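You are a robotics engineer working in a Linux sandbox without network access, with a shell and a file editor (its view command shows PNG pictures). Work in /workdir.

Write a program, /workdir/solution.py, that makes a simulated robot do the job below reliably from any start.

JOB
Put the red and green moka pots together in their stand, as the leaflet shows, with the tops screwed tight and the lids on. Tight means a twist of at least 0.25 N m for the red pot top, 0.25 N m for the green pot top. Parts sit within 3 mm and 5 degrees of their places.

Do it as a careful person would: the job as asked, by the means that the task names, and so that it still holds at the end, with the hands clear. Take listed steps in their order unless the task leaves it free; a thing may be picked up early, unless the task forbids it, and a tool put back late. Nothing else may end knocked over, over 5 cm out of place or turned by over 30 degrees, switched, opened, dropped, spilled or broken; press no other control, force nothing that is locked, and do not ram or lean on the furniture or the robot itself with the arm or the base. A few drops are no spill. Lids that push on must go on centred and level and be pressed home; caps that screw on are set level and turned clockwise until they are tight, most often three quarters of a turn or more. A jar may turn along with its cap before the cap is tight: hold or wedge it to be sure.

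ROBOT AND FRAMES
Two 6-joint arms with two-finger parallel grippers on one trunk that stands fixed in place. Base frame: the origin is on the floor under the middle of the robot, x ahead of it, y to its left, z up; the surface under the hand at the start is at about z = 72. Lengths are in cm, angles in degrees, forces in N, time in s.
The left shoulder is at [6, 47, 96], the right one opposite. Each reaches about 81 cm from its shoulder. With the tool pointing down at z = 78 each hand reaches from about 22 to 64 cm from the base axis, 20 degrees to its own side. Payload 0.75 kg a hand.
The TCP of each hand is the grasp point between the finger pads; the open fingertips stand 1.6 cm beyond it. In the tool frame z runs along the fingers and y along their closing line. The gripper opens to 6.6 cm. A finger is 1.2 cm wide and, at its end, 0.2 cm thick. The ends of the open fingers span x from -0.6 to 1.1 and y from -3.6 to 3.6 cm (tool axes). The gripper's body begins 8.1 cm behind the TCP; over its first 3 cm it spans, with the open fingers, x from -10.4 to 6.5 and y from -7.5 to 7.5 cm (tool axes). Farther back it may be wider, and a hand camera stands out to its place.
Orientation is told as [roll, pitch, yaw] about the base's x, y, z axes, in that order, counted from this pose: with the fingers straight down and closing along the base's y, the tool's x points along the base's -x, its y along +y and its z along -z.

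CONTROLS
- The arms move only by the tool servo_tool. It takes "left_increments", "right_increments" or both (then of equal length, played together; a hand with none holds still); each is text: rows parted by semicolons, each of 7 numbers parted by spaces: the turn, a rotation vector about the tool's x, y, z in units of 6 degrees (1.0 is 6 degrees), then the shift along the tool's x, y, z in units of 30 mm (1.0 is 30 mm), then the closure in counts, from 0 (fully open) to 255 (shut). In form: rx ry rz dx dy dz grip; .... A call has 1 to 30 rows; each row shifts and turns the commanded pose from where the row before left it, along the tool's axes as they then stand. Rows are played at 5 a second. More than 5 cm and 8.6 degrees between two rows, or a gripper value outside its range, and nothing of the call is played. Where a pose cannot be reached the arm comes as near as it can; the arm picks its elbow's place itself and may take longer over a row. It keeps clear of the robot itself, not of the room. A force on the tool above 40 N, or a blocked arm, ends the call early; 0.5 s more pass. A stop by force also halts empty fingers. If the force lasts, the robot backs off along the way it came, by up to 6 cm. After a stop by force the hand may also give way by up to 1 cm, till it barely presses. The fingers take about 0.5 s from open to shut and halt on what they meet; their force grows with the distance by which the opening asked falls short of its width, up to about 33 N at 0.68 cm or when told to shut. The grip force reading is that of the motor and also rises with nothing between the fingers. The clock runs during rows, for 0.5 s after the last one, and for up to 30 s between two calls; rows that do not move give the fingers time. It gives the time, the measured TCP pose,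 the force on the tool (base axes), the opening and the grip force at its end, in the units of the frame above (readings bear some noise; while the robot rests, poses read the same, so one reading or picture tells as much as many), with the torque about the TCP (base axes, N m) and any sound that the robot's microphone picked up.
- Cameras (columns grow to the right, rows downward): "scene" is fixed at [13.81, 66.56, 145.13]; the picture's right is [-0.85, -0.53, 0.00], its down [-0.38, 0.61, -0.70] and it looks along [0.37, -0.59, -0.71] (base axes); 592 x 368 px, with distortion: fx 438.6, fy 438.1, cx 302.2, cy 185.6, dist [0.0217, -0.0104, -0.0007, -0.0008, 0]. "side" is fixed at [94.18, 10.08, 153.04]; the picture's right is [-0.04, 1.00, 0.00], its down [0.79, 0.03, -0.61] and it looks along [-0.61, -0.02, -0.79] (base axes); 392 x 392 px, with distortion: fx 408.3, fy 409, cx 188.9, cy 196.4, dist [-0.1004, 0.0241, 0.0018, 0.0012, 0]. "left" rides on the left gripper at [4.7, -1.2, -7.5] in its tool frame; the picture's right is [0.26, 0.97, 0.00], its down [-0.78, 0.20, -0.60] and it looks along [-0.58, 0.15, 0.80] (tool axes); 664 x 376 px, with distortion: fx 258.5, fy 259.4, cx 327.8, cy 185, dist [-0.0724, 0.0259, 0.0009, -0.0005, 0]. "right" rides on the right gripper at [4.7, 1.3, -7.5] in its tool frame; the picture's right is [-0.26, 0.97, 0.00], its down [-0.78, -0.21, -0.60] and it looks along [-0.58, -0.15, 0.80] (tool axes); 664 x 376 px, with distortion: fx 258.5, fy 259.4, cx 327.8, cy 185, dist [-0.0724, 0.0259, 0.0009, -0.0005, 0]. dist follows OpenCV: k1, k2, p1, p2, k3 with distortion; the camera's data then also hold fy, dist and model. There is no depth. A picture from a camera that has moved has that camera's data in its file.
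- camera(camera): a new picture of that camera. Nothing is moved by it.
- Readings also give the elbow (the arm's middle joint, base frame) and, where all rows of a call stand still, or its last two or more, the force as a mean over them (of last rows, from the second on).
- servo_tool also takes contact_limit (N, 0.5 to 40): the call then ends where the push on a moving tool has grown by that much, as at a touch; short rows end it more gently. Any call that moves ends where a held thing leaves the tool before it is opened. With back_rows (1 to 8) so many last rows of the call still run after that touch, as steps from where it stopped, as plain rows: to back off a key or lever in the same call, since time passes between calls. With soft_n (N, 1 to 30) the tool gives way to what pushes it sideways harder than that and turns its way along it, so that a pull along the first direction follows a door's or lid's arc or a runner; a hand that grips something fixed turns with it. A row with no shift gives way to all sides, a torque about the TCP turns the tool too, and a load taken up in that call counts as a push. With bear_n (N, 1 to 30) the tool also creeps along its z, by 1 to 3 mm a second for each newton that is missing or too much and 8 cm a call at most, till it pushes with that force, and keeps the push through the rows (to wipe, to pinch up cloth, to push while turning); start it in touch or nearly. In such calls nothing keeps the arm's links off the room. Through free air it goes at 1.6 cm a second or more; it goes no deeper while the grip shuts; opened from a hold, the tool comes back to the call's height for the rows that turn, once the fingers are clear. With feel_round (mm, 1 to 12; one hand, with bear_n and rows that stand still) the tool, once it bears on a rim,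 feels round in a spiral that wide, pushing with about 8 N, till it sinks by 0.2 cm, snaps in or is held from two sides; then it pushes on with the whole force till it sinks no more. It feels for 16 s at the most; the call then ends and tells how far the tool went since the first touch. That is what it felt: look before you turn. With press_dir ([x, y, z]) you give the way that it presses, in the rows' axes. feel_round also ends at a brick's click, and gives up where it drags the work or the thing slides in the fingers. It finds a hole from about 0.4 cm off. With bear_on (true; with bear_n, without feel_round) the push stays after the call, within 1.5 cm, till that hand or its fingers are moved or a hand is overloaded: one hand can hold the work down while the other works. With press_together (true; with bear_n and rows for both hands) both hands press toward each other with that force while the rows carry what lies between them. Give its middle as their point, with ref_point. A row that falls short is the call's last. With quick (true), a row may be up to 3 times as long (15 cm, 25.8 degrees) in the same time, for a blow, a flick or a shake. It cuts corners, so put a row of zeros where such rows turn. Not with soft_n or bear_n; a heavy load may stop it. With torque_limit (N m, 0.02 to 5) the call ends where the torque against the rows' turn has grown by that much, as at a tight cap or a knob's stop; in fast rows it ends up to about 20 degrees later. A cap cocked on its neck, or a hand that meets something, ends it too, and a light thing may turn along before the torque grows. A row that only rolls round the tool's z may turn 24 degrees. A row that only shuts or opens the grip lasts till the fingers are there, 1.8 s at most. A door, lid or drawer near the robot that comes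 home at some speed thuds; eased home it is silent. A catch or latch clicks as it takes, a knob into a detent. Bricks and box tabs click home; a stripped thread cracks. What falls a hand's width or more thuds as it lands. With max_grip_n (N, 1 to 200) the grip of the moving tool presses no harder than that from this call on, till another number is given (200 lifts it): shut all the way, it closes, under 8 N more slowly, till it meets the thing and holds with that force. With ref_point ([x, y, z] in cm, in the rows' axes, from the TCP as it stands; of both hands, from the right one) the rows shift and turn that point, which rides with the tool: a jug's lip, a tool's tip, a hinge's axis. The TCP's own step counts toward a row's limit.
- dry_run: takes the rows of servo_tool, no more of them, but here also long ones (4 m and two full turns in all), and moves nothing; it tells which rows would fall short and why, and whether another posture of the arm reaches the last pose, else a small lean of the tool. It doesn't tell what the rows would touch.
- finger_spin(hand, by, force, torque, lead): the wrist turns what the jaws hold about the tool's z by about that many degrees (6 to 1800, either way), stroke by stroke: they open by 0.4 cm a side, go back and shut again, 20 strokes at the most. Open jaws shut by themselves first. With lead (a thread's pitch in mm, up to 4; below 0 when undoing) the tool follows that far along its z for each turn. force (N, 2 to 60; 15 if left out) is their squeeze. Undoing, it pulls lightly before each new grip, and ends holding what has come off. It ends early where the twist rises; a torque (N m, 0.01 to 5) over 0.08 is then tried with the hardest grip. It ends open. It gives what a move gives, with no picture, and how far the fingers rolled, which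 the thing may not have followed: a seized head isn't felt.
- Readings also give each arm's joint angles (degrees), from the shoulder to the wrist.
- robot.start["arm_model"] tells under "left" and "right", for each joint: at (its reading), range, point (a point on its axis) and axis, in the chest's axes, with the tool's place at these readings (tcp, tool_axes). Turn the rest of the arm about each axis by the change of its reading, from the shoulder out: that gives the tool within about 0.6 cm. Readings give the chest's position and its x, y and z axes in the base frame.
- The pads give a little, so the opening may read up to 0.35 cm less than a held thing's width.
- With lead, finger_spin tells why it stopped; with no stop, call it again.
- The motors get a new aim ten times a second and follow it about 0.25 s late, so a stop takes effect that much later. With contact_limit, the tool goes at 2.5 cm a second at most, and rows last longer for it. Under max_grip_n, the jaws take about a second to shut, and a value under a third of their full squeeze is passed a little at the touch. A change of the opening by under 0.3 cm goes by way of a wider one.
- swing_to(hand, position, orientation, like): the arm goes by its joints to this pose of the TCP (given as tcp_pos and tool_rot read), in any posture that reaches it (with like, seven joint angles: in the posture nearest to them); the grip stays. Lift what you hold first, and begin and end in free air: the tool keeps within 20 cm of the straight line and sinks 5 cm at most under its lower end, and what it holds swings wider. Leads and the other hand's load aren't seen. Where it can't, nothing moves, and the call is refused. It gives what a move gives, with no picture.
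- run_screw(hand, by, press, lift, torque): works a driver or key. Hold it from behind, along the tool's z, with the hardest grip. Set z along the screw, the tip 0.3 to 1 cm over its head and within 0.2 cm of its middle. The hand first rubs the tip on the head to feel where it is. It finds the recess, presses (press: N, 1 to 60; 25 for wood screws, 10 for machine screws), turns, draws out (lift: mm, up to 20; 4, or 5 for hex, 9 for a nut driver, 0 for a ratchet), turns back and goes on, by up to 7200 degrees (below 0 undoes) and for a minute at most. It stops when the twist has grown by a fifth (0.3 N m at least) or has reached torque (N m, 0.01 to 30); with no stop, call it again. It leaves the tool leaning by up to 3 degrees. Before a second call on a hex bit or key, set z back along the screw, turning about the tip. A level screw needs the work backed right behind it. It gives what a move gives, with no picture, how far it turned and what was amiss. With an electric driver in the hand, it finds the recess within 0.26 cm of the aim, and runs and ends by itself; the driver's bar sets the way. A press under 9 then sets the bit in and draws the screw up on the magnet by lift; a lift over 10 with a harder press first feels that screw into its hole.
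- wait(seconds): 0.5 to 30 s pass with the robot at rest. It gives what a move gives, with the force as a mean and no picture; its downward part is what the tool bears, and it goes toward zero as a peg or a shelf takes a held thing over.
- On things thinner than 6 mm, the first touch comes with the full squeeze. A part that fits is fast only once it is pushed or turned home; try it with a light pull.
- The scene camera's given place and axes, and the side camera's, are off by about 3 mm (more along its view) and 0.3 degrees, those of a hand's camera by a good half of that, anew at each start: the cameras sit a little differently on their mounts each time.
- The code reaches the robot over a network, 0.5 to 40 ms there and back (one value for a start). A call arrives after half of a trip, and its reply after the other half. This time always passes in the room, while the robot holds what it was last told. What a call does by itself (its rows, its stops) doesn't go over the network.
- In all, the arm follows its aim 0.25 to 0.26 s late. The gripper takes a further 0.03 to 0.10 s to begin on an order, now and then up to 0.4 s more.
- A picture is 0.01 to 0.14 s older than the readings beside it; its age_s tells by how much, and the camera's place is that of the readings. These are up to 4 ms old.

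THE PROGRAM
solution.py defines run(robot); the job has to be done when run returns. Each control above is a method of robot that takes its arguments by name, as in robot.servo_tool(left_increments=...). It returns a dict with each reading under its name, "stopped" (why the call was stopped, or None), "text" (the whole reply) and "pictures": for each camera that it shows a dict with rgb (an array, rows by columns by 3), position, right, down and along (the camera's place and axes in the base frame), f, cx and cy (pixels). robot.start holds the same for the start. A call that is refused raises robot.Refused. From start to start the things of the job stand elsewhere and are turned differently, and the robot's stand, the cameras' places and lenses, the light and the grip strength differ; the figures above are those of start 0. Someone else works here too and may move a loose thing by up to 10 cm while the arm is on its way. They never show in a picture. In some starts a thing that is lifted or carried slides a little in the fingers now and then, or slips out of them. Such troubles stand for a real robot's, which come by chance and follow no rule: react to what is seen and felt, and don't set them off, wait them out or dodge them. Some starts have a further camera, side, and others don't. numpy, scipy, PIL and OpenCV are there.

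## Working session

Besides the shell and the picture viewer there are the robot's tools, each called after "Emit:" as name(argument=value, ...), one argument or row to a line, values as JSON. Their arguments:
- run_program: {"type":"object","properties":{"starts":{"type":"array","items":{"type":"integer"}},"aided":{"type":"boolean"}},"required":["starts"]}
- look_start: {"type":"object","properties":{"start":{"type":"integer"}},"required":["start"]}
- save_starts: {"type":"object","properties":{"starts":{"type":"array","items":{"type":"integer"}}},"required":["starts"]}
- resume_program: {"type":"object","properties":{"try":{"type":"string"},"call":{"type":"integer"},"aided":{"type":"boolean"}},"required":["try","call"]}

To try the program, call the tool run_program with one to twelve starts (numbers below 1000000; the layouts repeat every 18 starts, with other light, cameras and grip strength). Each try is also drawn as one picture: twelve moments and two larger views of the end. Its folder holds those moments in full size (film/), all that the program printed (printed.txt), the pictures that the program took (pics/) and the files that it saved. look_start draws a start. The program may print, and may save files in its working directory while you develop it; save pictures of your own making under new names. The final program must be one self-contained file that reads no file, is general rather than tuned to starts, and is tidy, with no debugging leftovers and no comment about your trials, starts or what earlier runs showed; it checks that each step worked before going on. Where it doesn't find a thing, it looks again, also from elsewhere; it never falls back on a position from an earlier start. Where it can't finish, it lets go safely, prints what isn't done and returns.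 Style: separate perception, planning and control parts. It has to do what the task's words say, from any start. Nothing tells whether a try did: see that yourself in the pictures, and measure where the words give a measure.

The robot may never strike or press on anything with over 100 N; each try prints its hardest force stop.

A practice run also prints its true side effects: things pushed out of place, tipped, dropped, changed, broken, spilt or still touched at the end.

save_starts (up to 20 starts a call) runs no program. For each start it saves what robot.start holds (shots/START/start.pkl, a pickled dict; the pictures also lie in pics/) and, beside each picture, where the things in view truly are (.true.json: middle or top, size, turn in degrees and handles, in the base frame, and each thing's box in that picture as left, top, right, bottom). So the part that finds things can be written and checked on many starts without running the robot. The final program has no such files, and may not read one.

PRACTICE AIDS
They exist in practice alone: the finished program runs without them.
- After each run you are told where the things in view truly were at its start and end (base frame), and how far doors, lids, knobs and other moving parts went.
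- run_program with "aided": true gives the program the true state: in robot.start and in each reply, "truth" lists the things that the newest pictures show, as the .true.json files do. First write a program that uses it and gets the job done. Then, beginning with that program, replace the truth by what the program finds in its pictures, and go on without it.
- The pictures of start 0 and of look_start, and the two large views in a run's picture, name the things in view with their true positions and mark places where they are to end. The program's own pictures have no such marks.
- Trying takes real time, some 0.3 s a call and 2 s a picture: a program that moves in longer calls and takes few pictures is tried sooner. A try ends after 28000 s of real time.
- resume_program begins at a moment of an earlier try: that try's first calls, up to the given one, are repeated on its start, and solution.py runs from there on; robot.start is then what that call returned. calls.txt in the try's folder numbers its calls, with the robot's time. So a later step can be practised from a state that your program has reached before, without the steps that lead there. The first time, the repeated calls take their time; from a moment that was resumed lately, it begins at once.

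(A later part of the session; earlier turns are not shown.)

```bash
cd /workdir && cat build.sh && python3 exp/cock.py 043 2>&1 | tail -40
```

```text
#!/bin/bash
cd /workdir
CORE=$(ls src/*.py | sort -V | tr '\n' ' ')
case "$1" in
 core) cat $(cat src/ORDER) exp/dbg.py "${@:2}" > solution.py;;
 final) cat $(cat src/ORDER) > solution.py;;
esac
python3 -c "import ast;ast.parse(open('solution.py').read())"
043_start173 large gasket 0 pre (0, 0) first (0, 0, [81.2, 82.4], 80.0, 0) end 570.0 
043_start173 small gasket 0 pre (0, 0) first (0, 0, [80.4, 81.6], 79.2, 0) end 576.0 
043_start174 large gasket 0 pre (0, 0) first (0, 0, [81.2, 82.4], 80.0, 0) end 571.0 
043_start174 small gasket 0 pre (0, 0) first (0, 0, [80.4, 81.6], 79.2, 0) end 576.0 
043_start175 large gasket 0 pre (0, 0) first (0, 0, [81.2, 82.4], 80.0, 0) end 573.0 
043_start175 small gasket 0 pre (0, 0) first (0, 0, [80.4, 81.6], 79.2, 0) end 577.0 
043_start176 large gasket 0 pre (0, 0) first (0, 0, [81.2, 82.4], 80.0, 0) end 573.0 
043_start176 small gasket 0 pre (0, 0) first (0, 0, [80.4, 81.6], 79.2, 0) end 573.0 
043_start178 large gasket 0 pre (0, 0) first (0, 0, [81.2, 82.4], 80.0, 0) end 569.0 
043_start178 small gasket 0 pre (0, 0) first (0, 0, [80.4, 81.6], 79.2, 0) end 571.0 
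043_start179 large gasket 0 pre (0, 0) first (0, 0, [81.2, 82.4], 80.0, 0) end 570.0 
043_start179 small gasket 0 pre (0, 0) first (0, 0, [80.4, 81.6], 79.2, 0) end 579.0 
043_start180 large gasket 0 pre (0, 0) first (0, 0, [81.2, 82.4], 80.0, 0) end 570.0 
043_start180 small gasket 0 pre (0, 0) first (0, 0, [80.4, 81.6], 79.2, 0) end 577.0 
043_start181 large gasket 0 pre (0, 0) first (0, 0, [81.2, 82.4], 80.0, 0) end 574.0 
043_start181 small gasket 0 pre (0, 0) first (0, 0, [80.4, 81.6], 79.2, 0) end 576.0 
043_start182 large gasket 0 pre (0, 0) first (0, 0, [81.2, 82.4], 80.0, 0) end 569.0 
043_start182 small gasket 0 pre (0, 0) first (0, 0, [80.4, 81.6], 79.2, 0) end 579.0 
043_start185 large gasket 0 pre (0, 0) first (0, 0, [81.2, 82.4], 80.0, 0) end 566.0 
043_start185 small gasket 0 pre (0, 0) first (0, 0, [80.4, 81.6], 79.2, 0) end 570.0 
043_start188 large gasket 0 pre (0, 0) first (0, 0, [81.2, 82.4], 80.0, 0) end 575.0 
043_start188 small gasket 0 pre (0, 0) first (0, 0, [80.4, 81.6], 79.2, 0) end 580.0 
043_start190 large gasket 0 pre (0, 0) first (0, 0, [81.2, 82.4], 80.0, 0) end 571.0 
043_start190 small gasket 0 pre (0, 0) first (0, 0, [80.4, 81.6], 79.2, 0) end 571.0 
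```

```bash
cd /workdir && diff -rq src src_1737; ./build.sh final && cp solution.py final_1737.py && wc -l solution.py && awk 'length>120' solution.py | wc -l && grep -n -i -E "truth|dbg|debug|imwrite|open\(|pickle|\.save|start [0-9]|run [0-9]|trial" solution.py; python3 -m pyflakes solution.py 2>&1 | head; grep -n "^import\|^from" solution.py; grep -n "print(" solution.py; grep -n "^def run" -A25 solution.py
```

```text
2396 solution.py
0
python3.13: No module named pyflakes
1:import collections
2:import itertools
3:import math
4:from dataclasses import dataclass, replace
6:import cv2
7:import numpy as np
8:from scipy import ndimage, sparse
9:from scipy.optimize import linear_sum_assignment
10:from scipy.sparse import csgraph
11:from scipy.spatial.transform import Rotation
2369:                print(f"Setback: {setback}")
2394:            print(f"Stopped: {error}")
2396:    print("Not done: " + "; ".join(undone) if undone else "Both pots are put together.")
2388:def run(robot):
2389-    job = Job(robot)
2390-    for task in (job.work, job.free_hand, job.park):
2391-        try:
2392-            task()
2393-        except (Impasse, Setback, robot.Refused, ValueError, cv2.error) as error:
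2394-            print(f"Stopped: {error}")
2395-    undone = job.left_undone()
2396-    print("Not done: " + "; ".join(undone) if undone else "Both pots are put together.")
```

Emit:
run_program(
  starts=[198,199,200,201,202,203,204,205,206,207,208,209],
)

```text
start 198: the program ran to its end; ended at 1129 s after 1119 calls; force stops 0; side effects: none; picture: runs/044_start198/film.png
truly, at the start (base frame, cm): pot stand middle [44.9, 9.1, 74.4], turned -90.0 degrees; large boiler middle [33.3, 22.7, 76.3], turned -90.0 degrees; large filled funnel middle [57.7, 32.8, 75.9], turned -165.0 degrees; large gasket middle [33.4, 4.5, 73.6], turned -90.0 degrees; large filter plate middle [55.8, 23.1, 74.5], turned -90.0 degrees; red pot lid middle [31.0, 32.5, 74.7], turned -89.0 degrees; small boiler middle [36.0, -4.4, 75.9], turned -176.0 degrees; small filled funnel middle [55.4, -13.8, 75.5], turned 5.0 degrees; small gasket middle [33.3, 13.5, 73.6], turned -90.0 degrees; small filter plate middle [55.9, -4.9, 74.5], turned -90.0 degrees; green pot lid middle [35.3, -14.2, 74.7], turned 120.0 degrees; red pot top middle [45.8, 30.1, 76.9], turned -180.0 degrees; green pot top middle [46.0, -11.9, 76.4], turned -180.0 degrees; walnut divider middle [37.7, -32.5, 73.0], turned -90.0 degrees; moka parts board middle [44.4, 9.1, 73.4], turned -90.0 degrees; walnut divider middle [55.0, -32.5, 73.0], turned -90.0 degrees
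truly, at the end (base frame, cm): pot stand middle [42.3, 9.9, 74.4], turned -89.0 degrees; large boiler middle [42.3, 16.0, 77.8], turned -112.0 degrees; large filled funnel middle [42.3, 16.1, 78.3], turned 145.0 degrees; large gasket middle [42.3, 16.1, 81.0], turned -151.0 degrees; large filter plate middle [42.2, 16.1, 81.8], turned -133.0 degrees; red pot lid middle [42.3, 16.1, 87.9], turned -98.0 degrees; small boiler middle [42.5, 3.8, 77.4], turned 122.0 degrees; small filled funnel middle [42.6, 3.9, 77.9], turned -56.0 degrees; small gasket middle [42.6, 3.9, 80.2], turned 117.0 degrees; small filter plate middle [42.6, 3.8, 81.0], turned -180.0 degrees; green pot lid middle [42.5, 3.8, 86.1], turned 156.0 degrees; red pot top middle [42.2, 17.6, 83.3], turned -87.0 degrees; green pot top middle [42.5, 5.4, 81.9], turned -88.0 degrees; yellow bar cloth middle [35.4, 45.4, 74.1]; walnut divider middle [37.7, -32.5, 73.0], turned -90.0 degrees; red napkin middle [51.1, 44.2, 73.6]
Both pots are put together.

start 199: the program ran to its end; ended at 1142 s after 1091 calls; force stops 0; side effects: none; picture: runs/044_start199/film.png
truly, at the start (base frame, cm): pot stand middle [43.9, 7.4, 74.4], turned -89.0 degrees; large boiler middle [32.2, 20.9, 76.3], turned -89.0 degrees; large filled funnel middle [54.5, -15.8, 75.9], turned 42.0 degrees; large gasket middle [29.8, -1.4, 73.6], turned -141.0 degrees; large filter plate middle [54.7, 21.6, 74.5], turned -89.0 degrees; red pot lid middle [32.1, 30.2, 74.7], turned -89.0 degrees; small boiler middle [31.1, 13.6, 75.9], turned 177.0 degrees; small filled funnel middle [54.8, 12.6, 75.5], turned -89.0 degrees; small gasket middle [54.2, 6.1, 73.6], turned 34.0 degrees; small filter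 plate middle [55.1, -6.4, 74.5], turned -89.0 degrees; green pot lid middle [32.8, -15.8, 74.7], turned -89.0 degrees; red pot top middle [51.7, 32.7, 76.9], turned -6.0 degrees; green pot top middle [42.5, -9.5, 76.4], turned -22.0 degrees; moka parts board middle [43.4, 7.4, 73.4], turned -89.0 degrees; walnut divider middle [37.7, -32.5, 73.0], turned -90.0 degrees; yellow bar cloth middle [35.4, 45.4, 74.1]
truly, at the end (base frame, cm): pot stand middle [40.4, 8.1, 74.4], turned -89.0 degrees; large boiler middle [40.3, 14.2, 77.8], turned 83.0 degrees; large filled funnel middle [40.3, 14.3, 78.3], turned -112.0 degrees; large gasket middle [40.3, 14.3, 81.0], turned 0.0 degrees; large filter plate middle [40.4, 14.3, 81.8], turned 46.0 degrees; red pot lid middle [40.3, 14.2, 87.9], turned -100.0 degrees; small boiler middle [40.4, 2.1, 77.4], turned -113.0 degrees; small filled funnel middle [40.4, 2.2, 77.9], turned -27.0 degrees; small gasket middle [40.4, 2.2, 80.2], turned 103.0 degrees; small filter plate middle [40.3, 2.2, 81.0], turned 0.0 degrees; green pot lid middle [40.4, 2.2, 86.1], turned -84.0 degrees; red pot top middle [40.4, 15.8, 83.3], turned -91.0 degrees; green pot top middle [40.3, 3.7, 82.0], turned -87.0 degrees; yellow bar cloth middle [35.4, 45.4, 74.1]; walnut divider middle [37.7, -32.5, 73.0], turned -90.0 degrees; red napkin middle [51.1, 44.2, 73.6]
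Setback: the small top slipped in the fingers
Both pots are put together.

start 200: the program ran to its end; ended at 1198 s after 1141 calls; force stops 0; side effects: none; picture: runs/044_start200/film.png
truly, at the start (base frame, cm): pot stand middle [43.0, -2.2, 74.4], turned 87.0 degrees; large boiler middle [32.6, 12.9, 76.3], turned -91.0 degrees; large filled funnel middle [57.3, -7.9, 75.9], turned 125.0 degrees; large gasket middle [36.6, 21.9, 73.6], turned -100.0 degrees; large filter plate middle [55.1, 13.0, 74.5], turned -91.0 degrees; red pot lid middle [41.7, 14.0, 74.7], turned -177.0 degrees; small boiler middle [31.1, -10.5, 75.9], turned -55.0 degrees; small filled funnel middle [51.7, 0.6, 75.5], turned -69.0 degrees; small gasket middle [30.4, 3.5, 73.6], turned 92.0 degrees; small filter plate middle [54.9, -15.0, 74.5], turned -91.0 degrees; green pot lid middle [30.4, -22.0, 74.7], turned -173.0 degrees; red pot top middle [56.2, 20.6, 76.9], turned 172.0 degrees; green pot top middle [50.5, -24.0, 76.4], turned -17.0 degrees; walnut divider middle [37.7, -42.5, 73.0], turned -90.0 degrees; moka parts board middle [43.5, -0.9, 73.4], turned -91.0 degrees; walnut divider middle [55.0, -42.5, 73.0], turned -90.0 degrees
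truly, at the end (base frame, cm): pot stand middle [40.2, -1.8, 74.4], turned 82.0 degrees; large boiler middle [39.5, -7.8, 77.8], turned 60.0 degrees; large filled funnel middle [39.5, -7.8, 78.3], turned -69.0 degrees; large gasket middle [39.5, -7.8, 81.0], turned 75.0 degrees; large filter plate middle [39.5, -7.8, 81.8], turned 11.0 degrees; red pot lid middle [39.5, -7.8, 87.9], turned -163.0 degrees; small boiler middle [41.0, 4.1, 77.4], turned -142.0 degrees; small filled funnel middle [41.0, 4.2, 77.9], turned -174.0 degrees; small gasket middle [41.0, 4.2, 80.2], turned -40.0 degrees; small filter plate middle [41.1, 4.2, 81.0], turned 178.0 degrees; green pot lid middle [41.0, 4.2, 86.1], turned 148.0 degrees; red pot top middle [39.3, -9.4, 83.3], turned 83.0 degrees; green pot top middle [40.9, 2.6, 81.9], turned 86.0 degrees; walnut divider middle [37.7, -42.5, 73.0], turned -90.0 degrees; yellow bar cloth middle [35.4, 35.4, 74.1]; red napkin middle [51.1, 34.2, 73.6]
Both pots are put together.

start 201: the program ran to its end; ended at 1085 s after 1097 calls; force stops 0; side effects: none; picture: runs/044_start201/film.png
truly, at the start (base frame, cm): pot stand middle [40.2, 12.5, 74.4], turned -89.0 degrees; large boiler middle [28.4, 26.0, 76.3], turned -89.0 degrees; large filled funnel middle [49.2, 8.0, 75.9], turned 37.0 degrees; large gasket middle [52.1, -8.6, 73.6], turned 132.0 degrees; large filter plate middle [50.9, 26.7, 74.5], turned -89.0 degrees; red pot lid middle [28.2, 35.3, 74.7], turned -89.0 degrees; small boiler middle [27.8, 5.0, 75.9], turned -59.0 degrees; small filled funnel middle [51.1, 17.7, 75.5], turned -89.0 degrees; small gasket middle [27.2, 13.4, 73.6], turned 28.0 degrees; small filter plate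 middle [51.5, -1.3, 74.5], turned -89.0 degrees; green pot lid middle [29.2, -10.7, 74.7], turned -89.0 degrees; red pot top middle [39.0, 32.2, 76.9], turned 0.0 degrees; green pot top middle [40.7, -5.9, 76.4], turned -116.0 degrees; moka parts board middle [39.7, 12.5, 73.4], turned -89.0 degrees; walnut divider middle [32.7, -27.5, 73.0], turned -90.0 degrees; walnut divider middle [50.0, -27.5, 73.0], turned -90.0 degrees
truly, at the end (base frame, cm): pot stand middle [39.9, 12.5, 74.4], turned -89.0 degrees; large boiler middle [39.7, 18.4, 77.8], turned 73.0 degrees; large filled funnel middle [39.7, 18.4, 78.3], turned -165.0 degrees; large gasket middle [39.7, 18.3, 81.0], turned -32.0 degrees; large filter plate middle [39.7, 18.4, 81.8], turned 46.0 degrees; red pot lid middle [39.7, 18.4, 87.9], turned -99.0 degrees; small boiler middle [40.0, 6.5, 77.4], turned 137.0 degrees; small filled funnel middle [39.9, 6.5, 77.9], turned 74.0 degrees; small gasket middle [40.0, 6.5, 80.2], turned -149.0 degrees; small filter plate middle [40.0, 6.5, 81.0], turned 99.0 degrees; green pot lid middle [40.0, 6.5, 86.1], turned -70.0 degrees; red pot top middle [39.7, 20.0, 83.3], turned -89.0 degrees; green pot top middle [39.9, 8.1, 82.0], turned -87.0 degrees; yellow bar cloth middle [30.3, 50.5, 74.1]; red napkin middle [46.1, 49.3, 73.6]; walnut divider middle [32.7, -27.5, 73.0], turned -90.0 degrees
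Both pots are put together.

start 202: the program ran to its end; ended at 1083 s after 997 calls; force stops 0; side effects: none; picture: runs/044_start202/film.png
truly, at the start (base frame, cm): pot stand middle [40.5, 12.0, 74.4], turned -90.0 degrees; large boiler middle [26.4, 24.0, 76.3], turned 20.0 degrees; large filled funnel middle [51.5, 7.0, 75.9], turned -90.0 degrees; large gasket middle [29.8, 8.5, 73.6], turned -139.0 degrees; large filter plate middle [51.5, 26.0, 74.5], turned -90.0 degrees; red pot lid middle [26.9, 34.2, 74.7], turned 154.0 degrees; small boiler middle [54.6, -8.4, 75.9], turned 177.0 degrees; small filled funnel middle [51.5, 17.0, 75.5], turned -90.0 degrees; small gasket middle [29.0, 16.5, 73.6], turned -90.0 degrees; small filter plate middle [51.5, -2.0, 74.5], turned -90.0 degrees; green pot lid middle [26.0, -9.7, 74.7], turned 115.0 degrees; red pot top middle [40.4, 30.0, 76.9], turned -13.0 degrees; green pot top middle [37.8, -5.5, 76.4], turned -9.0 degrees; walnut divider middle [32.7, -27.5, 73.0], turned -90.0 degrees; moka parts board middle [40.0, 12.0, 73.4], turned -90.0 degrees; walnut divider middle [50.0, -27.5, 73.0], turned -90.0 degrees
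truly, at the end (base frame, cm): pot stand middle [40.2, 11.7, 74.4], turned -92.0 degrees; large boiler middle [40.4, 17.6, 77.8], turned -178.0 degrees; large filled funnel middle [40.4, 17.7, 78.3], turned 62.0 degrees; large gasket middle [40.4, 17.7, 81.0], turned 6.0 degrees; large filter plate middle [40.4, 17.7, 81.8], turned 42.0 degrees; red pot lid middle [26.9, 34.2, 74.7], turned 154.0 degrees; small boiler middle [37.6, 1.5, 78.7], turned 122.0 degrees; small filled funnel middle [37.2, 1.2, 78.5], turned 52.0 degrees; small gasket middle [35.9, -0.4, 77.7], turned 40.0 degrees; small filter plate middle [35.4, -0.9, 77.3], turned -1.0 degrees; green pot lid middle [26.0, -9.7, 74.7], turned 115.0 degrees; red pot top middle [40.4, 19.2, 83.3], turned -93.0 degrees; green pot top middle [36.0, -2.2, 76.1], turned 152.0 degrees; yellow bar cloth middle [30.4, 50.4, 74.1]; red napkin middle [46.1, 49.2, 73.6]; walnut divider middle [32.7, -27.5, 73.0], turned -90.0 degrees
Setback: the small top isn't where it was
Stopped: the stand can't be found
Not done: the large lid isn't in its place; the small lid isn't in its place; the small top isn't tight

start 203: the program ran to its end; ended at 1178 s after 1161 calls; force stops 0; side effects: none; picture: runs/044_start203/film.png
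truly, at the start (base frame, cm): pot stand middle [45.5, 7.0, 74.4], turned -90.0 degrees; large boiler middle [31.4, 20.1, 76.3], turned 159.0 degrees; large filled funnel middle [55.9, -16.6, 75.9], turned 112.0 degrees; large gasket middle [34.0, 2.5, 73.6], turned -90.0 degrees; large filter plate middle [56.5, 21.0, 74.5], turned -90.0 degrees; red pot lid middle [34.1, 32.3, 74.7], turned 124.0 degrees; small boiler middle [34.0, -6.7, 75.9], turned -90.0 degrees; small filled funnel middle [59.1, 13.6, 75.5], turned 97.0 degrees; small gasket middle [36.1, 9.9, 73.6], turned 104.0 degrees; small filter plate middle [56.5, -7.0, 74.5], turned -90.0 degrees; green pot lid middle [34.0, -16.0, 74.7], turned -90.0 degrees; red pot top middle [51.9, 30.2, 76.9], turned -45.0 degrees; green pot top middle [45.0, -11.7, 76.4], turned 77.0 degrees; moka parts board middle [45.0, 7.0, 73.4], turned -90.0 degrees; walnut divider middle [37.7, -32.5, 73.0], turned -90.0 degrees; walnut divider middle [55.0, -32.5, 73.0], turned -90.0 degrees
truly, at the end (base frame, cm): pot stand middle [42.2, 9.8, 74.4], turned -96.0 degrees; large boiler middle [42.8, 15.7, 77.8], turned -37.0 degrees; large filled funnel middle [42.7, 15.7, 78.3], turned -39.0 degrees; large gasket middle [42.7, 15.7, 81.0], turned 43.0 degrees; large filter plate middle [42.6, 15.7, 81.8], turned 54.0 degrees; red pot lid middle [42.8, 15.6, 87.9], turned 110.0 degrees; small boiler middle [41.6, 3.9, 77.4], turned -26.0 degrees; small filled funnel middle [41.5, 3.9, 77.9], turned 126.0 degrees; small gasket middle [41.6, 3.9, 80.2], turned 97.0 degrees; small filter plate middle [41.5, 3.9, 81.0], turned -28.0 degrees; green pot lid middle [41.6, 3.9, 86.1], turned -52.0 degrees; red pot top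 middle [42.9, 17.3, 83.3], turned -95.0 degrees; green pot top middle [41.7, 5.5, 82.0], turned -94.0 degrees; yellow bar cloth middle [35.3, 45.5, 74.1]; walnut divider middle [37.7, -32.5, 73.0], turned -90.0 degrees; red napkin middle [51.1, 44.3, 73.6]
Setback: the large boiler isn't where it was
Both pots are put together.

start 204: the program ran to its end; ended at 1090 s after 1060 calls; force stops 0; side effects: none; picture: runs/044_start204/film.png
truly, at the start (base frame, cm): pot stand middle [43.2, 7.6, 74.4], turned -90.0 degrees; large boiler middle [31.7, 21.3, 76.3], turned -90.0 degrees; large filled funnel middle [45.8, -8.6, 75.9], turned 170.0 degrees; large gasket middle [28.3, 5.4, 73.6], turned 91.0 degrees; large filter plate middle [54.2, 21.6, 74.5], turned -90.0 degrees; red pot lid middle [29.9, 34.2, 74.7], turned 90.0 degrees; small boiler middle [28.0, -6.3, 75.9], turned -180.0 degrees; small filled funnel middle [57.6, 11.9, 75.5], turned -110.0 degrees; small gasket middle [53.6, 32.9, 73.6], turned 151.0 degrees; small filter plate middle [54.2, -6.4, 74.5], turned -90.0 degrees; green pot lid middle [56.2, -13.4, 74.7], turned 37.0 degrees; red pot top middle [44.3, 28.6, 76.9], turned 180.0 degrees; green pot top middle [45.9, -16.9, 76.4], turned 179.0 degrees; moka parts board middle [42.7, 7.6, 73.4], turned -90.0 degrees; walnut divider middle [37.7, -32.5, 73.0], turned -90.0 degrees; yellow bar cloth middle [35.4, 45.4, 74.1]
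truly, at the end (base frame, cm): pot stand middle [41.0, 5.1, 74.4], turned -91.0 degrees; large boiler middle [41.1, 11.1, 77.8], turned -109.0 degrees; large filled funnel middle [41.1, 11.1, 78.3], turned 159.0 degrees; large gasket middle [41.1, 11.1, 81.0], turned 72.0 degrees; large filter plate middle [41.1, 11.2, 81.8], turned -131.0 degrees; red pot lid middle [41.1, 11.1, 87.9], turned 73.0 degrees; small boiler middle [40.8, -0.9, 77.4], turned 69.0 degrees; small gasket middle [40.8, -0.9, 80.2], turned 77.0 degrees; small filter plate middle [40.7, -0.9, 81.0], turned 166.0 degrees; green pot lid middle [40.8, -0.9, 86.1], turned 56.0 degrees; red pot top middle [41.1, 12.6, 83.3], turned -88.0 degrees; green pot top middle [40.7, 0.7, 82.0], turned -86.0 degrees; yellow bar cloth middle [35.4, 45.4, 74.1]; walnut divider middle [37.7, -32.5, 73.0], turned -90.0 degrees; red napkin middle [51.1, 44.2, 73.6]; walnut divider middle [55.0, -32.5, 73.0], turned -90.0 degrees
Both pots are put together.

start 205: the program ran to its end; ended at 1204 s after 1132 calls; force stops 0; side effects: none; picture: runs/044_start205/film.png
truly, at the start (base frame, cm): pot stand middle [44.9, 7.1, 74.4], turned -90.0 degrees; large boiler middle [34.4, 17.2, 76.3], turned 174.0 degrees; large filled funnel middle [53.9, 8.4, 75.9], turned 114.0 degrees; large gasket middle [33.0, 7.9, 73.6], turned 109.0 degrees; large filter plate middle [55.9, 21.1, 74.5], turned -90.0 degrees; red pot lid middle [38.4, 28.6, 74.7], turned 139.0 degrees; small boiler middle [41.4, -9.2, 75.9], turned -177.0 degrees; small filled funnel middle [47.3, 21.7, 75.5], turned 16.0 degrees; small gasket middle [46.7, 30.7, 73.6], turned -179.0 degrees; small filter plate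 middle [55.9, -6.9, 74.5], turned -90.0 degrees; green pot lid middle [30.9, -12.4, 74.7], turned -108.0 degrees; red pot top middle [56.1, 30.0, 76.9], turned 108.0 degrees; green pot top middle [56.4, -15.4, 76.4], turned -71.0 degrees; moka parts board middle [44.4, 7.1, 73.4], turned -90.0 degrees; walnut divider middle [37.7, -32.5, 73.0], turned -90.0 degrees; yellow bar cloth middle [35.4, 45.4, 74.1]
truly, at the end (base frame, cm): pot stand middle [43.0, 9.6, 74.4], turned -94.0 degrees; large boiler middle [43.5, 15.5, 77.8], turned 164.0 degrees; large filled funnel middle [43.5, 15.5, 78.3], turned 170.0 degrees; large gasket middle [43.5, 15.5, 81.0], turned 81.0 degrees; large filter plate middle [43.5, 15.5, 81.8], turned -116.0 degrees; red pot lid middle [43.6, 15.6, 87.9], turned 129.0 degrees; small boiler middle [42.6, 3.5, 77.4], turned 53.0 degrees; small filled funnel middle [42.6, 3.5, 77.9], turned 164.0 degrees; small gasket middle [42.6, 3.5, 80.2], turned 8.0 degrees; small filter plate middle [42.7, 3.5, 81.0], turned 131.0 degrees; green pot lid middle [42.5, 3.5, 86.1], turned -90.0 degrees; red pot top middle [43.6, 17.1, 83.3], turned -92.0 degrees; green pot top middle [42.6, 5.1, 82.0], turned -91.0 degrees; yellow bar cloth middle [35.4, 45.4, 74.1]; walnut divider middle [37.7, -32.5, 73.0], turned -90.0 degrees; red napkin middle [51.1, 44.2, 73.6]
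Setback: the large funnel isn't where it was
Both pots are put together.

start 206: the program ran to its end; ended at 1258 s after 1248 calls; force stops 0; side effects: none; picture: runs/044_start206/film.png
truly, at the start (base frame, cm): pot stand middle [46.1, 8.0, 74.4], turned -90.0 degrees; large boiler middle [36.1, 19.8, 76.3], turned -71.0 degrees; large filled funnel middle [57.2, 3.0, 75.9], turned -90.0 degrees; large gasket middle [34.7, 3.4, 73.6], turned -90.0 degrees; large filter plate middle [57.1, 22.0, 74.5], turned -90.0 degrees; red pot lid middle [34.9, 28.4, 74.7], turned 3.0 degrees; small boiler middle [31.1, -3.2, 75.9], turned -177.0 degrees; small filled funnel middle [55.1, 10.3, 75.5], turned 139.0 degrees; small gasket middle [36.6, -13.8, 73.6], turned 104.0 degrees; small filter plate middle [57.2, -6.0, 74.5], turned -90.0 degrees; green pot lid middle [58.7, -13.1, 74.7], turned -25.0 degrees; red pot top middle [45.2, 30.9, 76.9], turned 37.0 degrees; green pot top middle [47.3, -13.0, 76.4], turned -180.0 degrees; walnut divider middle [37.7, -32.5, 73.0], turned -90.0 degrees; moka parts board middle [45.6, 8.0, 73.4], turned -90.0 degrees; walnut divider middle [55.0, -32.5, 73.0], turned -90.0 degrees
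truly, at the end (base frame, cm): pot stand middle [43.9, 10.5, 74.4], turned -90.0 degrees; large boiler middle [43.9, 16.4, 77.8], turned 88.0 degrees; large filled funnel middle [43.8, 16.4, 78.3], turned 63.0 degrees; large gasket middle [43.9, 16.4, 81.0], turned 46.0 degrees; large filter plate middle [43.7, 16.4, 81.8], turned 46.0 degrees; red pot lid middle [43.9, 16.4, 87.9], turned -4.0 degrees; small boiler middle [43.7, 4.5, 77.4], turned 29.0 degrees; small filled funnel middle [43.8, 4.5, 77.9], turned -44.0 degrees; small gasket middle [43.8, 4.5, 80.2], turned -49.0 degrees; small filter plate middle [43.8, 4.4, 81.0], turned 99.0 degrees; green pot lid middle [43.7, 4.5, 86.1], turned -4.0 degrees; red pot top middle [43.8, 18.0, 83.3], turned -87.0 degrees; green pot top middle [43.7, 6.1, 82.0], turned -88.0 degrees; yellow bar cloth middle [35.4, 45.4, 74.1]; walnut divider middle [37.7, -32.5, 73.0], turned -90.0 degrees; red napkin middle [51.1, 44.2, 73.6]
Setback: the small gasket doesn't sit right
Both pots are put together.

start 207: the program ran to its end; ended at 1116 s after 1144 calls; force stops 0; side effects: none; picture: runs/044_start207/film.png
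truly, at the start (base frame, cm): pot stand middle [45.5, 12.0, 74.4], turned -90.0 degrees; large boiler middle [35.1, 25.0, 76.3], turned -173.0 degrees; large filled funnel middle [57.9, 12.2, 75.9], turned -94.0 degrees; large gasket middle [34.0, 7.5, 73.6], turned -90.0 degrees; large filter plate middle [56.5, 26.0, 74.5], turned -90.0 degrees; red pot lid middle [45.3, 32.0, 74.7], turned -35.0 degrees; small boiler middle [31.8, -2.2, 75.9], turned 20.0 degrees; small filled funnel middle [54.8, -11.6, 75.5], turned -174.0 degrees; small gasket middle [34.0, 16.5, 73.6], turned -90.0 degrees; small filter plate middle [56.5, -2.0, 74.5], turned -90.0 degrees; green pot lid middle [32.1, -10.6, 74.7], turned 180.0 degrees; red pot top middle [58.5, 35.6, 76.9], turned 87.0 degrees; green pot top middle [46.6, -9.0, 76.4], turned -180.0 degrees; walnut divider middle [37.7, -27.5, 73.0], turned -90.0 degrees; moka parts board middle [45.0, 12.0, 73.4], turned -90.0 degrees; walnut divider middle [55.0, -27.5, 73.0], turned -90.0 degrees
truly, at the end (base frame, cm): pot stand middle [42.8, 10.3, 74.4], turned -90.0 degrees; large boiler middle [42.9, 16.4, 77.8], turned 180.0 degrees; large filled funnel middle [42.9, 16.5, 78.3], turned -108.0 degrees; large gasket middle [42.9, 16.4, 81.0], turned -128.0 degrees; large filter plate middle [42.9, 16.4, 81.8], turned -121.0 degrees; red pot lid middle [42.8, 16.4, 87.9], turned -54.0 degrees; small boiler middle [42.7, 4.3, 77.4], turned -67.0 degrees; small filled funnel middle [42.8, 4.4, 77.9], turned 132.0 degrees; small gasket middle [42.8, 4.4, 80.2], turned 130.0 degrees; small filter plate middle [42.8, 4.3, 81.0], turned 157.0 degrees; green pot lid middle [42.8, 4.3, 86.1], turned -164.0 degrees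; red pot top middle [42.8, 18.0, 83.3], turned -88.0 degrees; green pot top middle [42.7, 5.9, 82.0], turned -89.0 degrees; yellow bar cloth middle [35.3, 50.5, 74.1]; red napkin middle [51.1, 49.3, 73.6]; walnut divider middle [37.7, -27.5, 73.0], turned -90.0 degrees
Setback: the small plate didn't go in
Both pots are put together.

start 208: the program ran to its end; ended at 1018 s after 989 calls; force stops 0; side effects: none; picture: runs/044_start208/film.png
truly, at the start (base frame, cm): pot stand middle [41.5, 10.8, 74.4], turned -87.0 degrees; large boiler middle [30.5, 27.7, 76.3], turned -86.0 degrees; large filled funnel middle [53.8, 9.6, 75.9], turned 49.0 degrees; large gasket middle [31.4, 7.4, 73.6], turned -157.0 degrees; large filter plate middle [51.5, 26.0, 74.5], turned -90.0 degrees; red pot lid middle [31.0, 37.9, 74.7], turned -152.0 degrees; small boiler middle [29.0, -1.7, 75.9], turned -90.0 degrees; small filled funnel middle [52.4, 32.5, 75.5], turned -85.0 degrees; small gasket middle [27.0, 16.5, 73.6], turned -165.0 degrees; small filter plate middle [51.5, -2.0, 74.5], turned -90.0 degrees; green pot lid middle [26.4, -12.0, 74.7], turned 67.0 degrees; red pot top middle [41.6, 33.0, 76.9], turned 180.0 degrees; green pot top middle [41.6, -9.0, 76.4], turned 180.0 degrees; moka parts board middle [40.0, 12.0, 73.4], turned -90.0 degrees; red napkin middle [46.1, 49.2, 73.6]; yellow bar cloth middle [30.4, 50.4, 74.1]
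truly, at the end (base frame, cm): pot stand middle [41.4, 11.0, 74.4], turned -87.0 degrees; large boiler middle [41.0, 17.0, 77.8], turned -104.0 degrees; large filled funnel middle [41.1, 17.0, 78.3], turned 30.0 degrees; large gasket middle [41.0, 17.0, 81.0], turned 179.0 degrees; large filter plate middle [41.1, 17.1, 81.8], turned -126.0 degrees; red pot lid middle [40.9, 17.0, 87.9], turned -172.0 degrees; small boiler middle [41.6, 5.0, 77.4], turned -170.0 degrees; small filled funnel middle [41.6, 5.0, 77.9], turned 143.0 degrees; small gasket middle [41.6, 5.0, 80.2], turned 102.0 degrees; small filter plate middle [41.7, 5.0, 81.0], turned 180.0 degrees; green pot lid middle [41.6, 5.0, 86.1], turned 92.0 degrees; red pot top middle [40.8, 18.6, 83.3], turned -85.0 degrees; green pot top middle [41.5, 6.6, 82.0], turned -86.0 degrees; yellow bar cloth middle [30.4, 50.4, 74.1]; red napkin middle [46.1, 49.2, 73.6]; walnut divider middle [32.7, -27.5, 73.0], turned -90.0 degrees
Setback: the small lid isn't where it was
Both pots are put together.

start 209: the program ran to its end; ended at 1131 s after 1142 calls; force stops 0; side effects: none; picture: runs/044_start209/film.png
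truly, at the start (base frame, cm): pot stand middle [45.5, 17.0, 74.4], turned -90.0 degrees; large boiler middle [34.0, 30.7, 76.3], turned -90.0 degrees; large filled funnel middle [56.5, 12.0, 75.9], turned -90.0 degrees; large gasket middle [34.0, 12.5, 73.6], turned -90.0 degrees; large filter plate middle [56.5, 31.0, 74.5], turned -90.0 degrees; red pot lid middle [33.9, 42.9, 74.7], turned -44.0 degrees; small boiler middle [36.6, 4.9, 75.9], turned 8.0 degrees; small filled funnel middle [59.7, 20.2, 75.5], turned 51.0 degrees; small gasket middle [34.9, 20.6, 73.6], turned -72.0 degrees; small filter plate middle [56.5, 3.0, 74.5], turned -90.0 degrees; green pot lid middle [36.9, -4.3, 74.7], turned 160.0 degrees; red pot top middle [53.5, 40.6, 76.9], turned -87.0 degrees; green pot top middle [46.6, -4.0, 76.4], turned -180.0 degrees; moka parts board middle [45.0, 17.0, 73.4], turned -90.0 degrees; walnut divider middle [37.7, -22.5, 73.0], turned -90.0 degrees; yellow bar cloth middle [35.4, 55.4, 74.1]
truly, at the end (base frame, cm): pot stand middle [45.6, 16.9, 74.4], turned -92.0 degrees; large boiler middle [45.9, 22.9, 77.8], turned 64.0 degrees; large filled funnel middle [45.8, 22.9, 78.3], turned 66.0 degrees; large gasket middle [45.8, 22.9, 81.0], turned 78.0 degrees; large filter plate middle [45.8, 22.8, 81.8], turned 45.0 degrees; red pot lid middle [45.9, 22.8, 87.9], turned -66.0 degrees; small boiler middle [45.5, 11.0, 77.4], turned 177.0 degrees; small filled funnel middle [45.5, 11.0, 77.9], turned -154.0 degrees; small gasket middle [45.5, 10.9, 80.2], turned 80.0 degrees; small filter plate middle [45.4, 10.9, 81.0], turned 70.0 degrees; green pot lid middle [45.5, 11.0, 86.1], turned 176.0 degrees; red pot top middle [46.0, 24.4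, 83.3], turned -94.0 degrees; green pot top middle [45.5, 12.6, 82.0], turned -91.0 degrees; yellow bar cloth middle [35.4, 55.4, 74.1]; red napkin middle [51.1, 54.2, 73.6]; walnut divider middle [37.7, -22.5, 73.0], turned -90.0 degrees
Both pots are put together.
```

View /workdir/runs/044_start202/film.png

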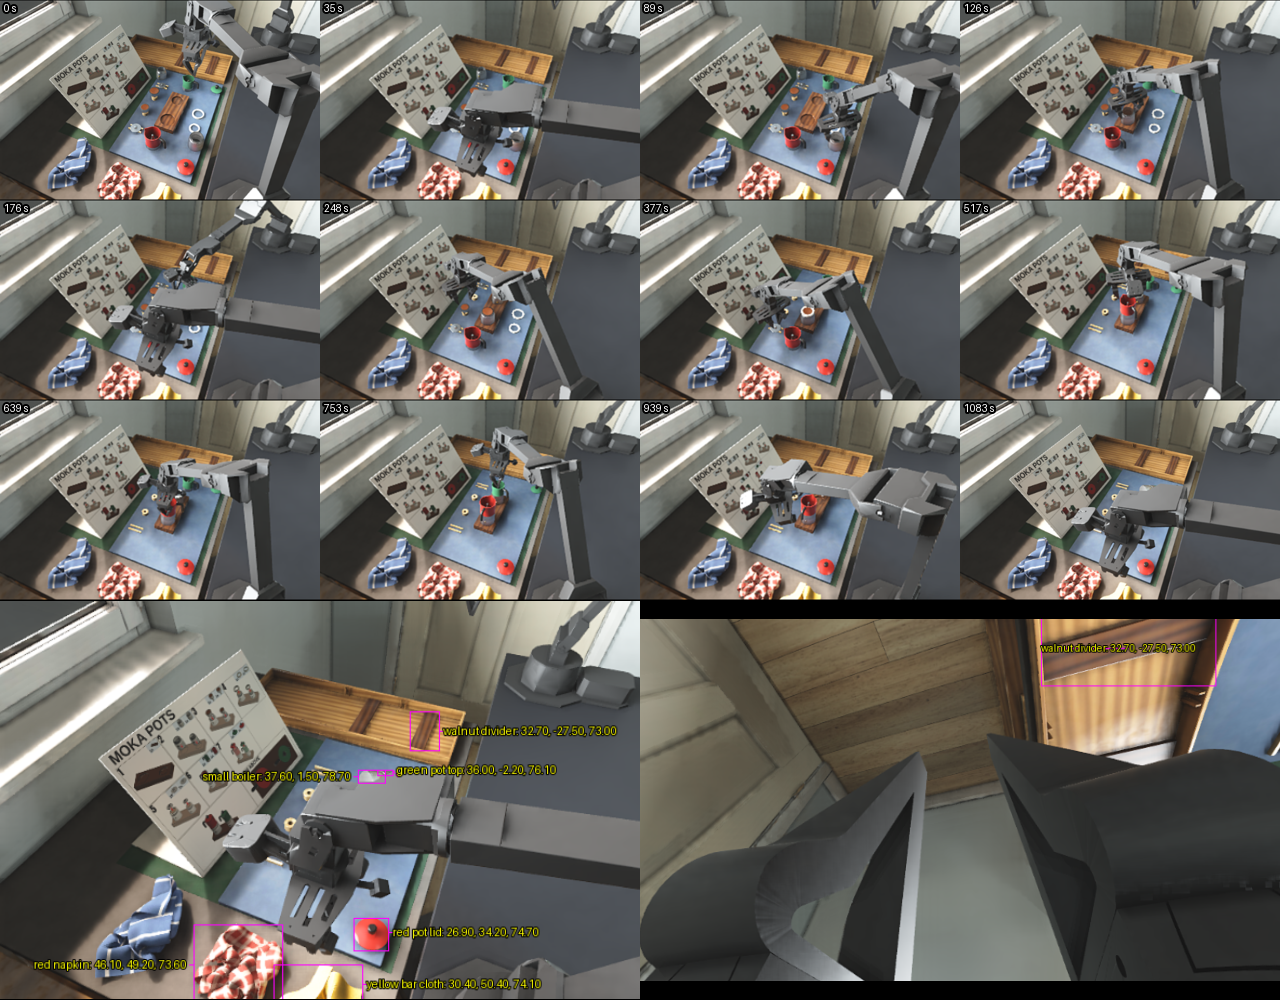

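```bash
cd /workdir && ls runs/044_start202 && ls runs/044_start202/pics | grep png | tail -30 && tail -150 runs/044_start202/calls.txt | cut -c1-220
```

```text
calls.txt
film
film.png
pics
printed.txt
solution.py
764_left.png
774_left.png
782_left.png
807_left.png
810_left.png
849_left.png
885_left.png
952_left.png
953_left.png
956_left.png
958_left.png
960_left.png
962_left.png
964_left.png
967_left.png
969_left.png
971_left.png
973_left.png
975_left.png
977_left.png
979_left.png
981_left.png
983_left.png
985_left.png
988_right.png
990_right.png
992_right.png
994_right.png
996_right.png
999_right.png
848 860.7 s servo_tool
849 861.6 s servo_tool
850 862.4 s servo_tool
851 863.1 s servo_tool
852 863.9 s servo_tool
853 864.6 s servo_tool
854 865.4 s servo_tool
855 866.2 s servo_tool
856 866.9 s servo_tool
857 867.7 s servo_tool
858 869.1 s servo_tool
859 869.9 s servo_tool
860 870.9 s servo_tool
861 871.6 s servo_tool
862 872.4 s servo_tool
863 873.1 s servo_tool
864 873.8 s servo_tool
865 875.2 s servo_tool
866 876.5 s servo_tool
867 877.9 s servo_tool
868 879.2 s servo_tool
869 880.0 s servo_tool
870 881.3 s servo_tool
871 882.6 s servo_tool
872 884.0 s servo_tool
873 884.7 s servo_tool
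874 886.1 s servo_tool
875 886.8 s servo_tool
876 888.1 s servo_tool
877 890.0 s servo_tool
878 891.4 s servo_tool
879 893.2 s servo_tool
880 894.5 s servo_tool
881 895.3 s servo_tool
882 896.1 s servo_tool
883 897.1 s servo_tool
884 897.8 s servo_tool
885 898.7 s servo_tool
886 899.4 s servo_tool
887 900.1 s servo_tool
888 900.9 s servo_tool
889 901.6 s servo_tool
890 902.4 s servo_tool
891 903.1 s servo_tool
892 903.8 s servo_tool
893 904.6 s servo_tool
894 905.3 s servo_tool
895 911.9 s servo_tool
896 911.9 s camera
897 912.0 s camera
898 918.6 s servo_tool
899 919.9 s servo_tool
900 920.0 s camera
901 922.3 s servo_tool
902 922.4 s camera
903 924.3 s servo_tool
904 924.3 s camera
905 930.5 s servo_tool
906 930.6 s camera
907 935.3 s servo_tool
908 935.3 s camera
909 938.9 s servo_tool
910 938.9 s camera
911 941.9 s servo_tool
912 941.9 s camera
913 945.7 s servo_tool
914 945.7 s camera
915 948.9 s servo_tool
916 948.9 s camera
917 950.9 s servo_tool
918 950.9 s camera
919 953.5 s servo_tool
920 953.5 s camera
921 956.9 s servo_tool
922 956.9 s camera
923 960.1 s servo_tool
924 960.1 s camera
925 963.5 s servo_tool
926 963.5 s camera
927 967.2 s servo_tool
928 967.3 s camera
929 970.2 s servo_tool
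930 974.2 s servo_tool
931 974.2 s camera
932 977.6 s servo_tool
933 977.6 s camera
934 980.6 s servo_tool
935 980.6 s camera
936 984.0 s servo_tool
937 984.0 s camera
938 987.0 s servo_tool
939 987.0 s camera
940 989.0 s servo_tool
941 989.0 s camera
942 991.6 s servo_tool
943 991.6 s camera
944 995.0 s servo_tool
945 995.0 s camera
946 998.4 s servo_tool
947 998.4 s camera
948 1001.8 s servo_tool
949 1001.8 s camera
950 1005.6 s servo_tool
951 1005.6 s camera
952 1009.4 s servo_tool
953 1009.5 s camera
954 1012.8 s servo_tool
955 1012.8 s camera
956 1015.8 s servo_tool
957 1015.8 s camera
958 1019.2 s servo_tool
959 1019.2 s camera
960 1022.2 s servo_tool
961 1022.2 s camera
962 1024.2 s servo_tool
963 1024.2 s camera
964 1026.8 s servo_tool
965 1026.8 s camera
966 1030.2 s servo_tool
967 1030.2 s camera
968 1033.6 s servo_tool
969 1033.6 s camera
970 1037.0 s servo_tool
971 1037.0 s camera
972 1040.8 s servo_tool
973 1040.8 s camera
974 1045.2 s servo_tool
975 1047.9 s servo_tool
976 1048.0 s camera
977 1051.3 s servo_tool
978 1051.3 s camera
979 1054.3 s servo_tool
980 1054.3 s camera
981 1058.1 s servo_tool
982 1058.1 s camera
983 1061.3 s servo_tool
984 1061.3 s camera
985 1063.5 s servo_tool
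986 1063.5 s camera
987 1066.1 s servo_tool
988 1066.1 s camera
989 1069.5 s servo_tool
990 1069.5 s camera
991 1072.5 s servo_tool
992 1072.5 s camera
993 1075.9 s servo_tool
994 1075.9 s camera
995 1079.4 s servo_tool
996 1079.5 s camera
997 1082.9 s servo_tool
```

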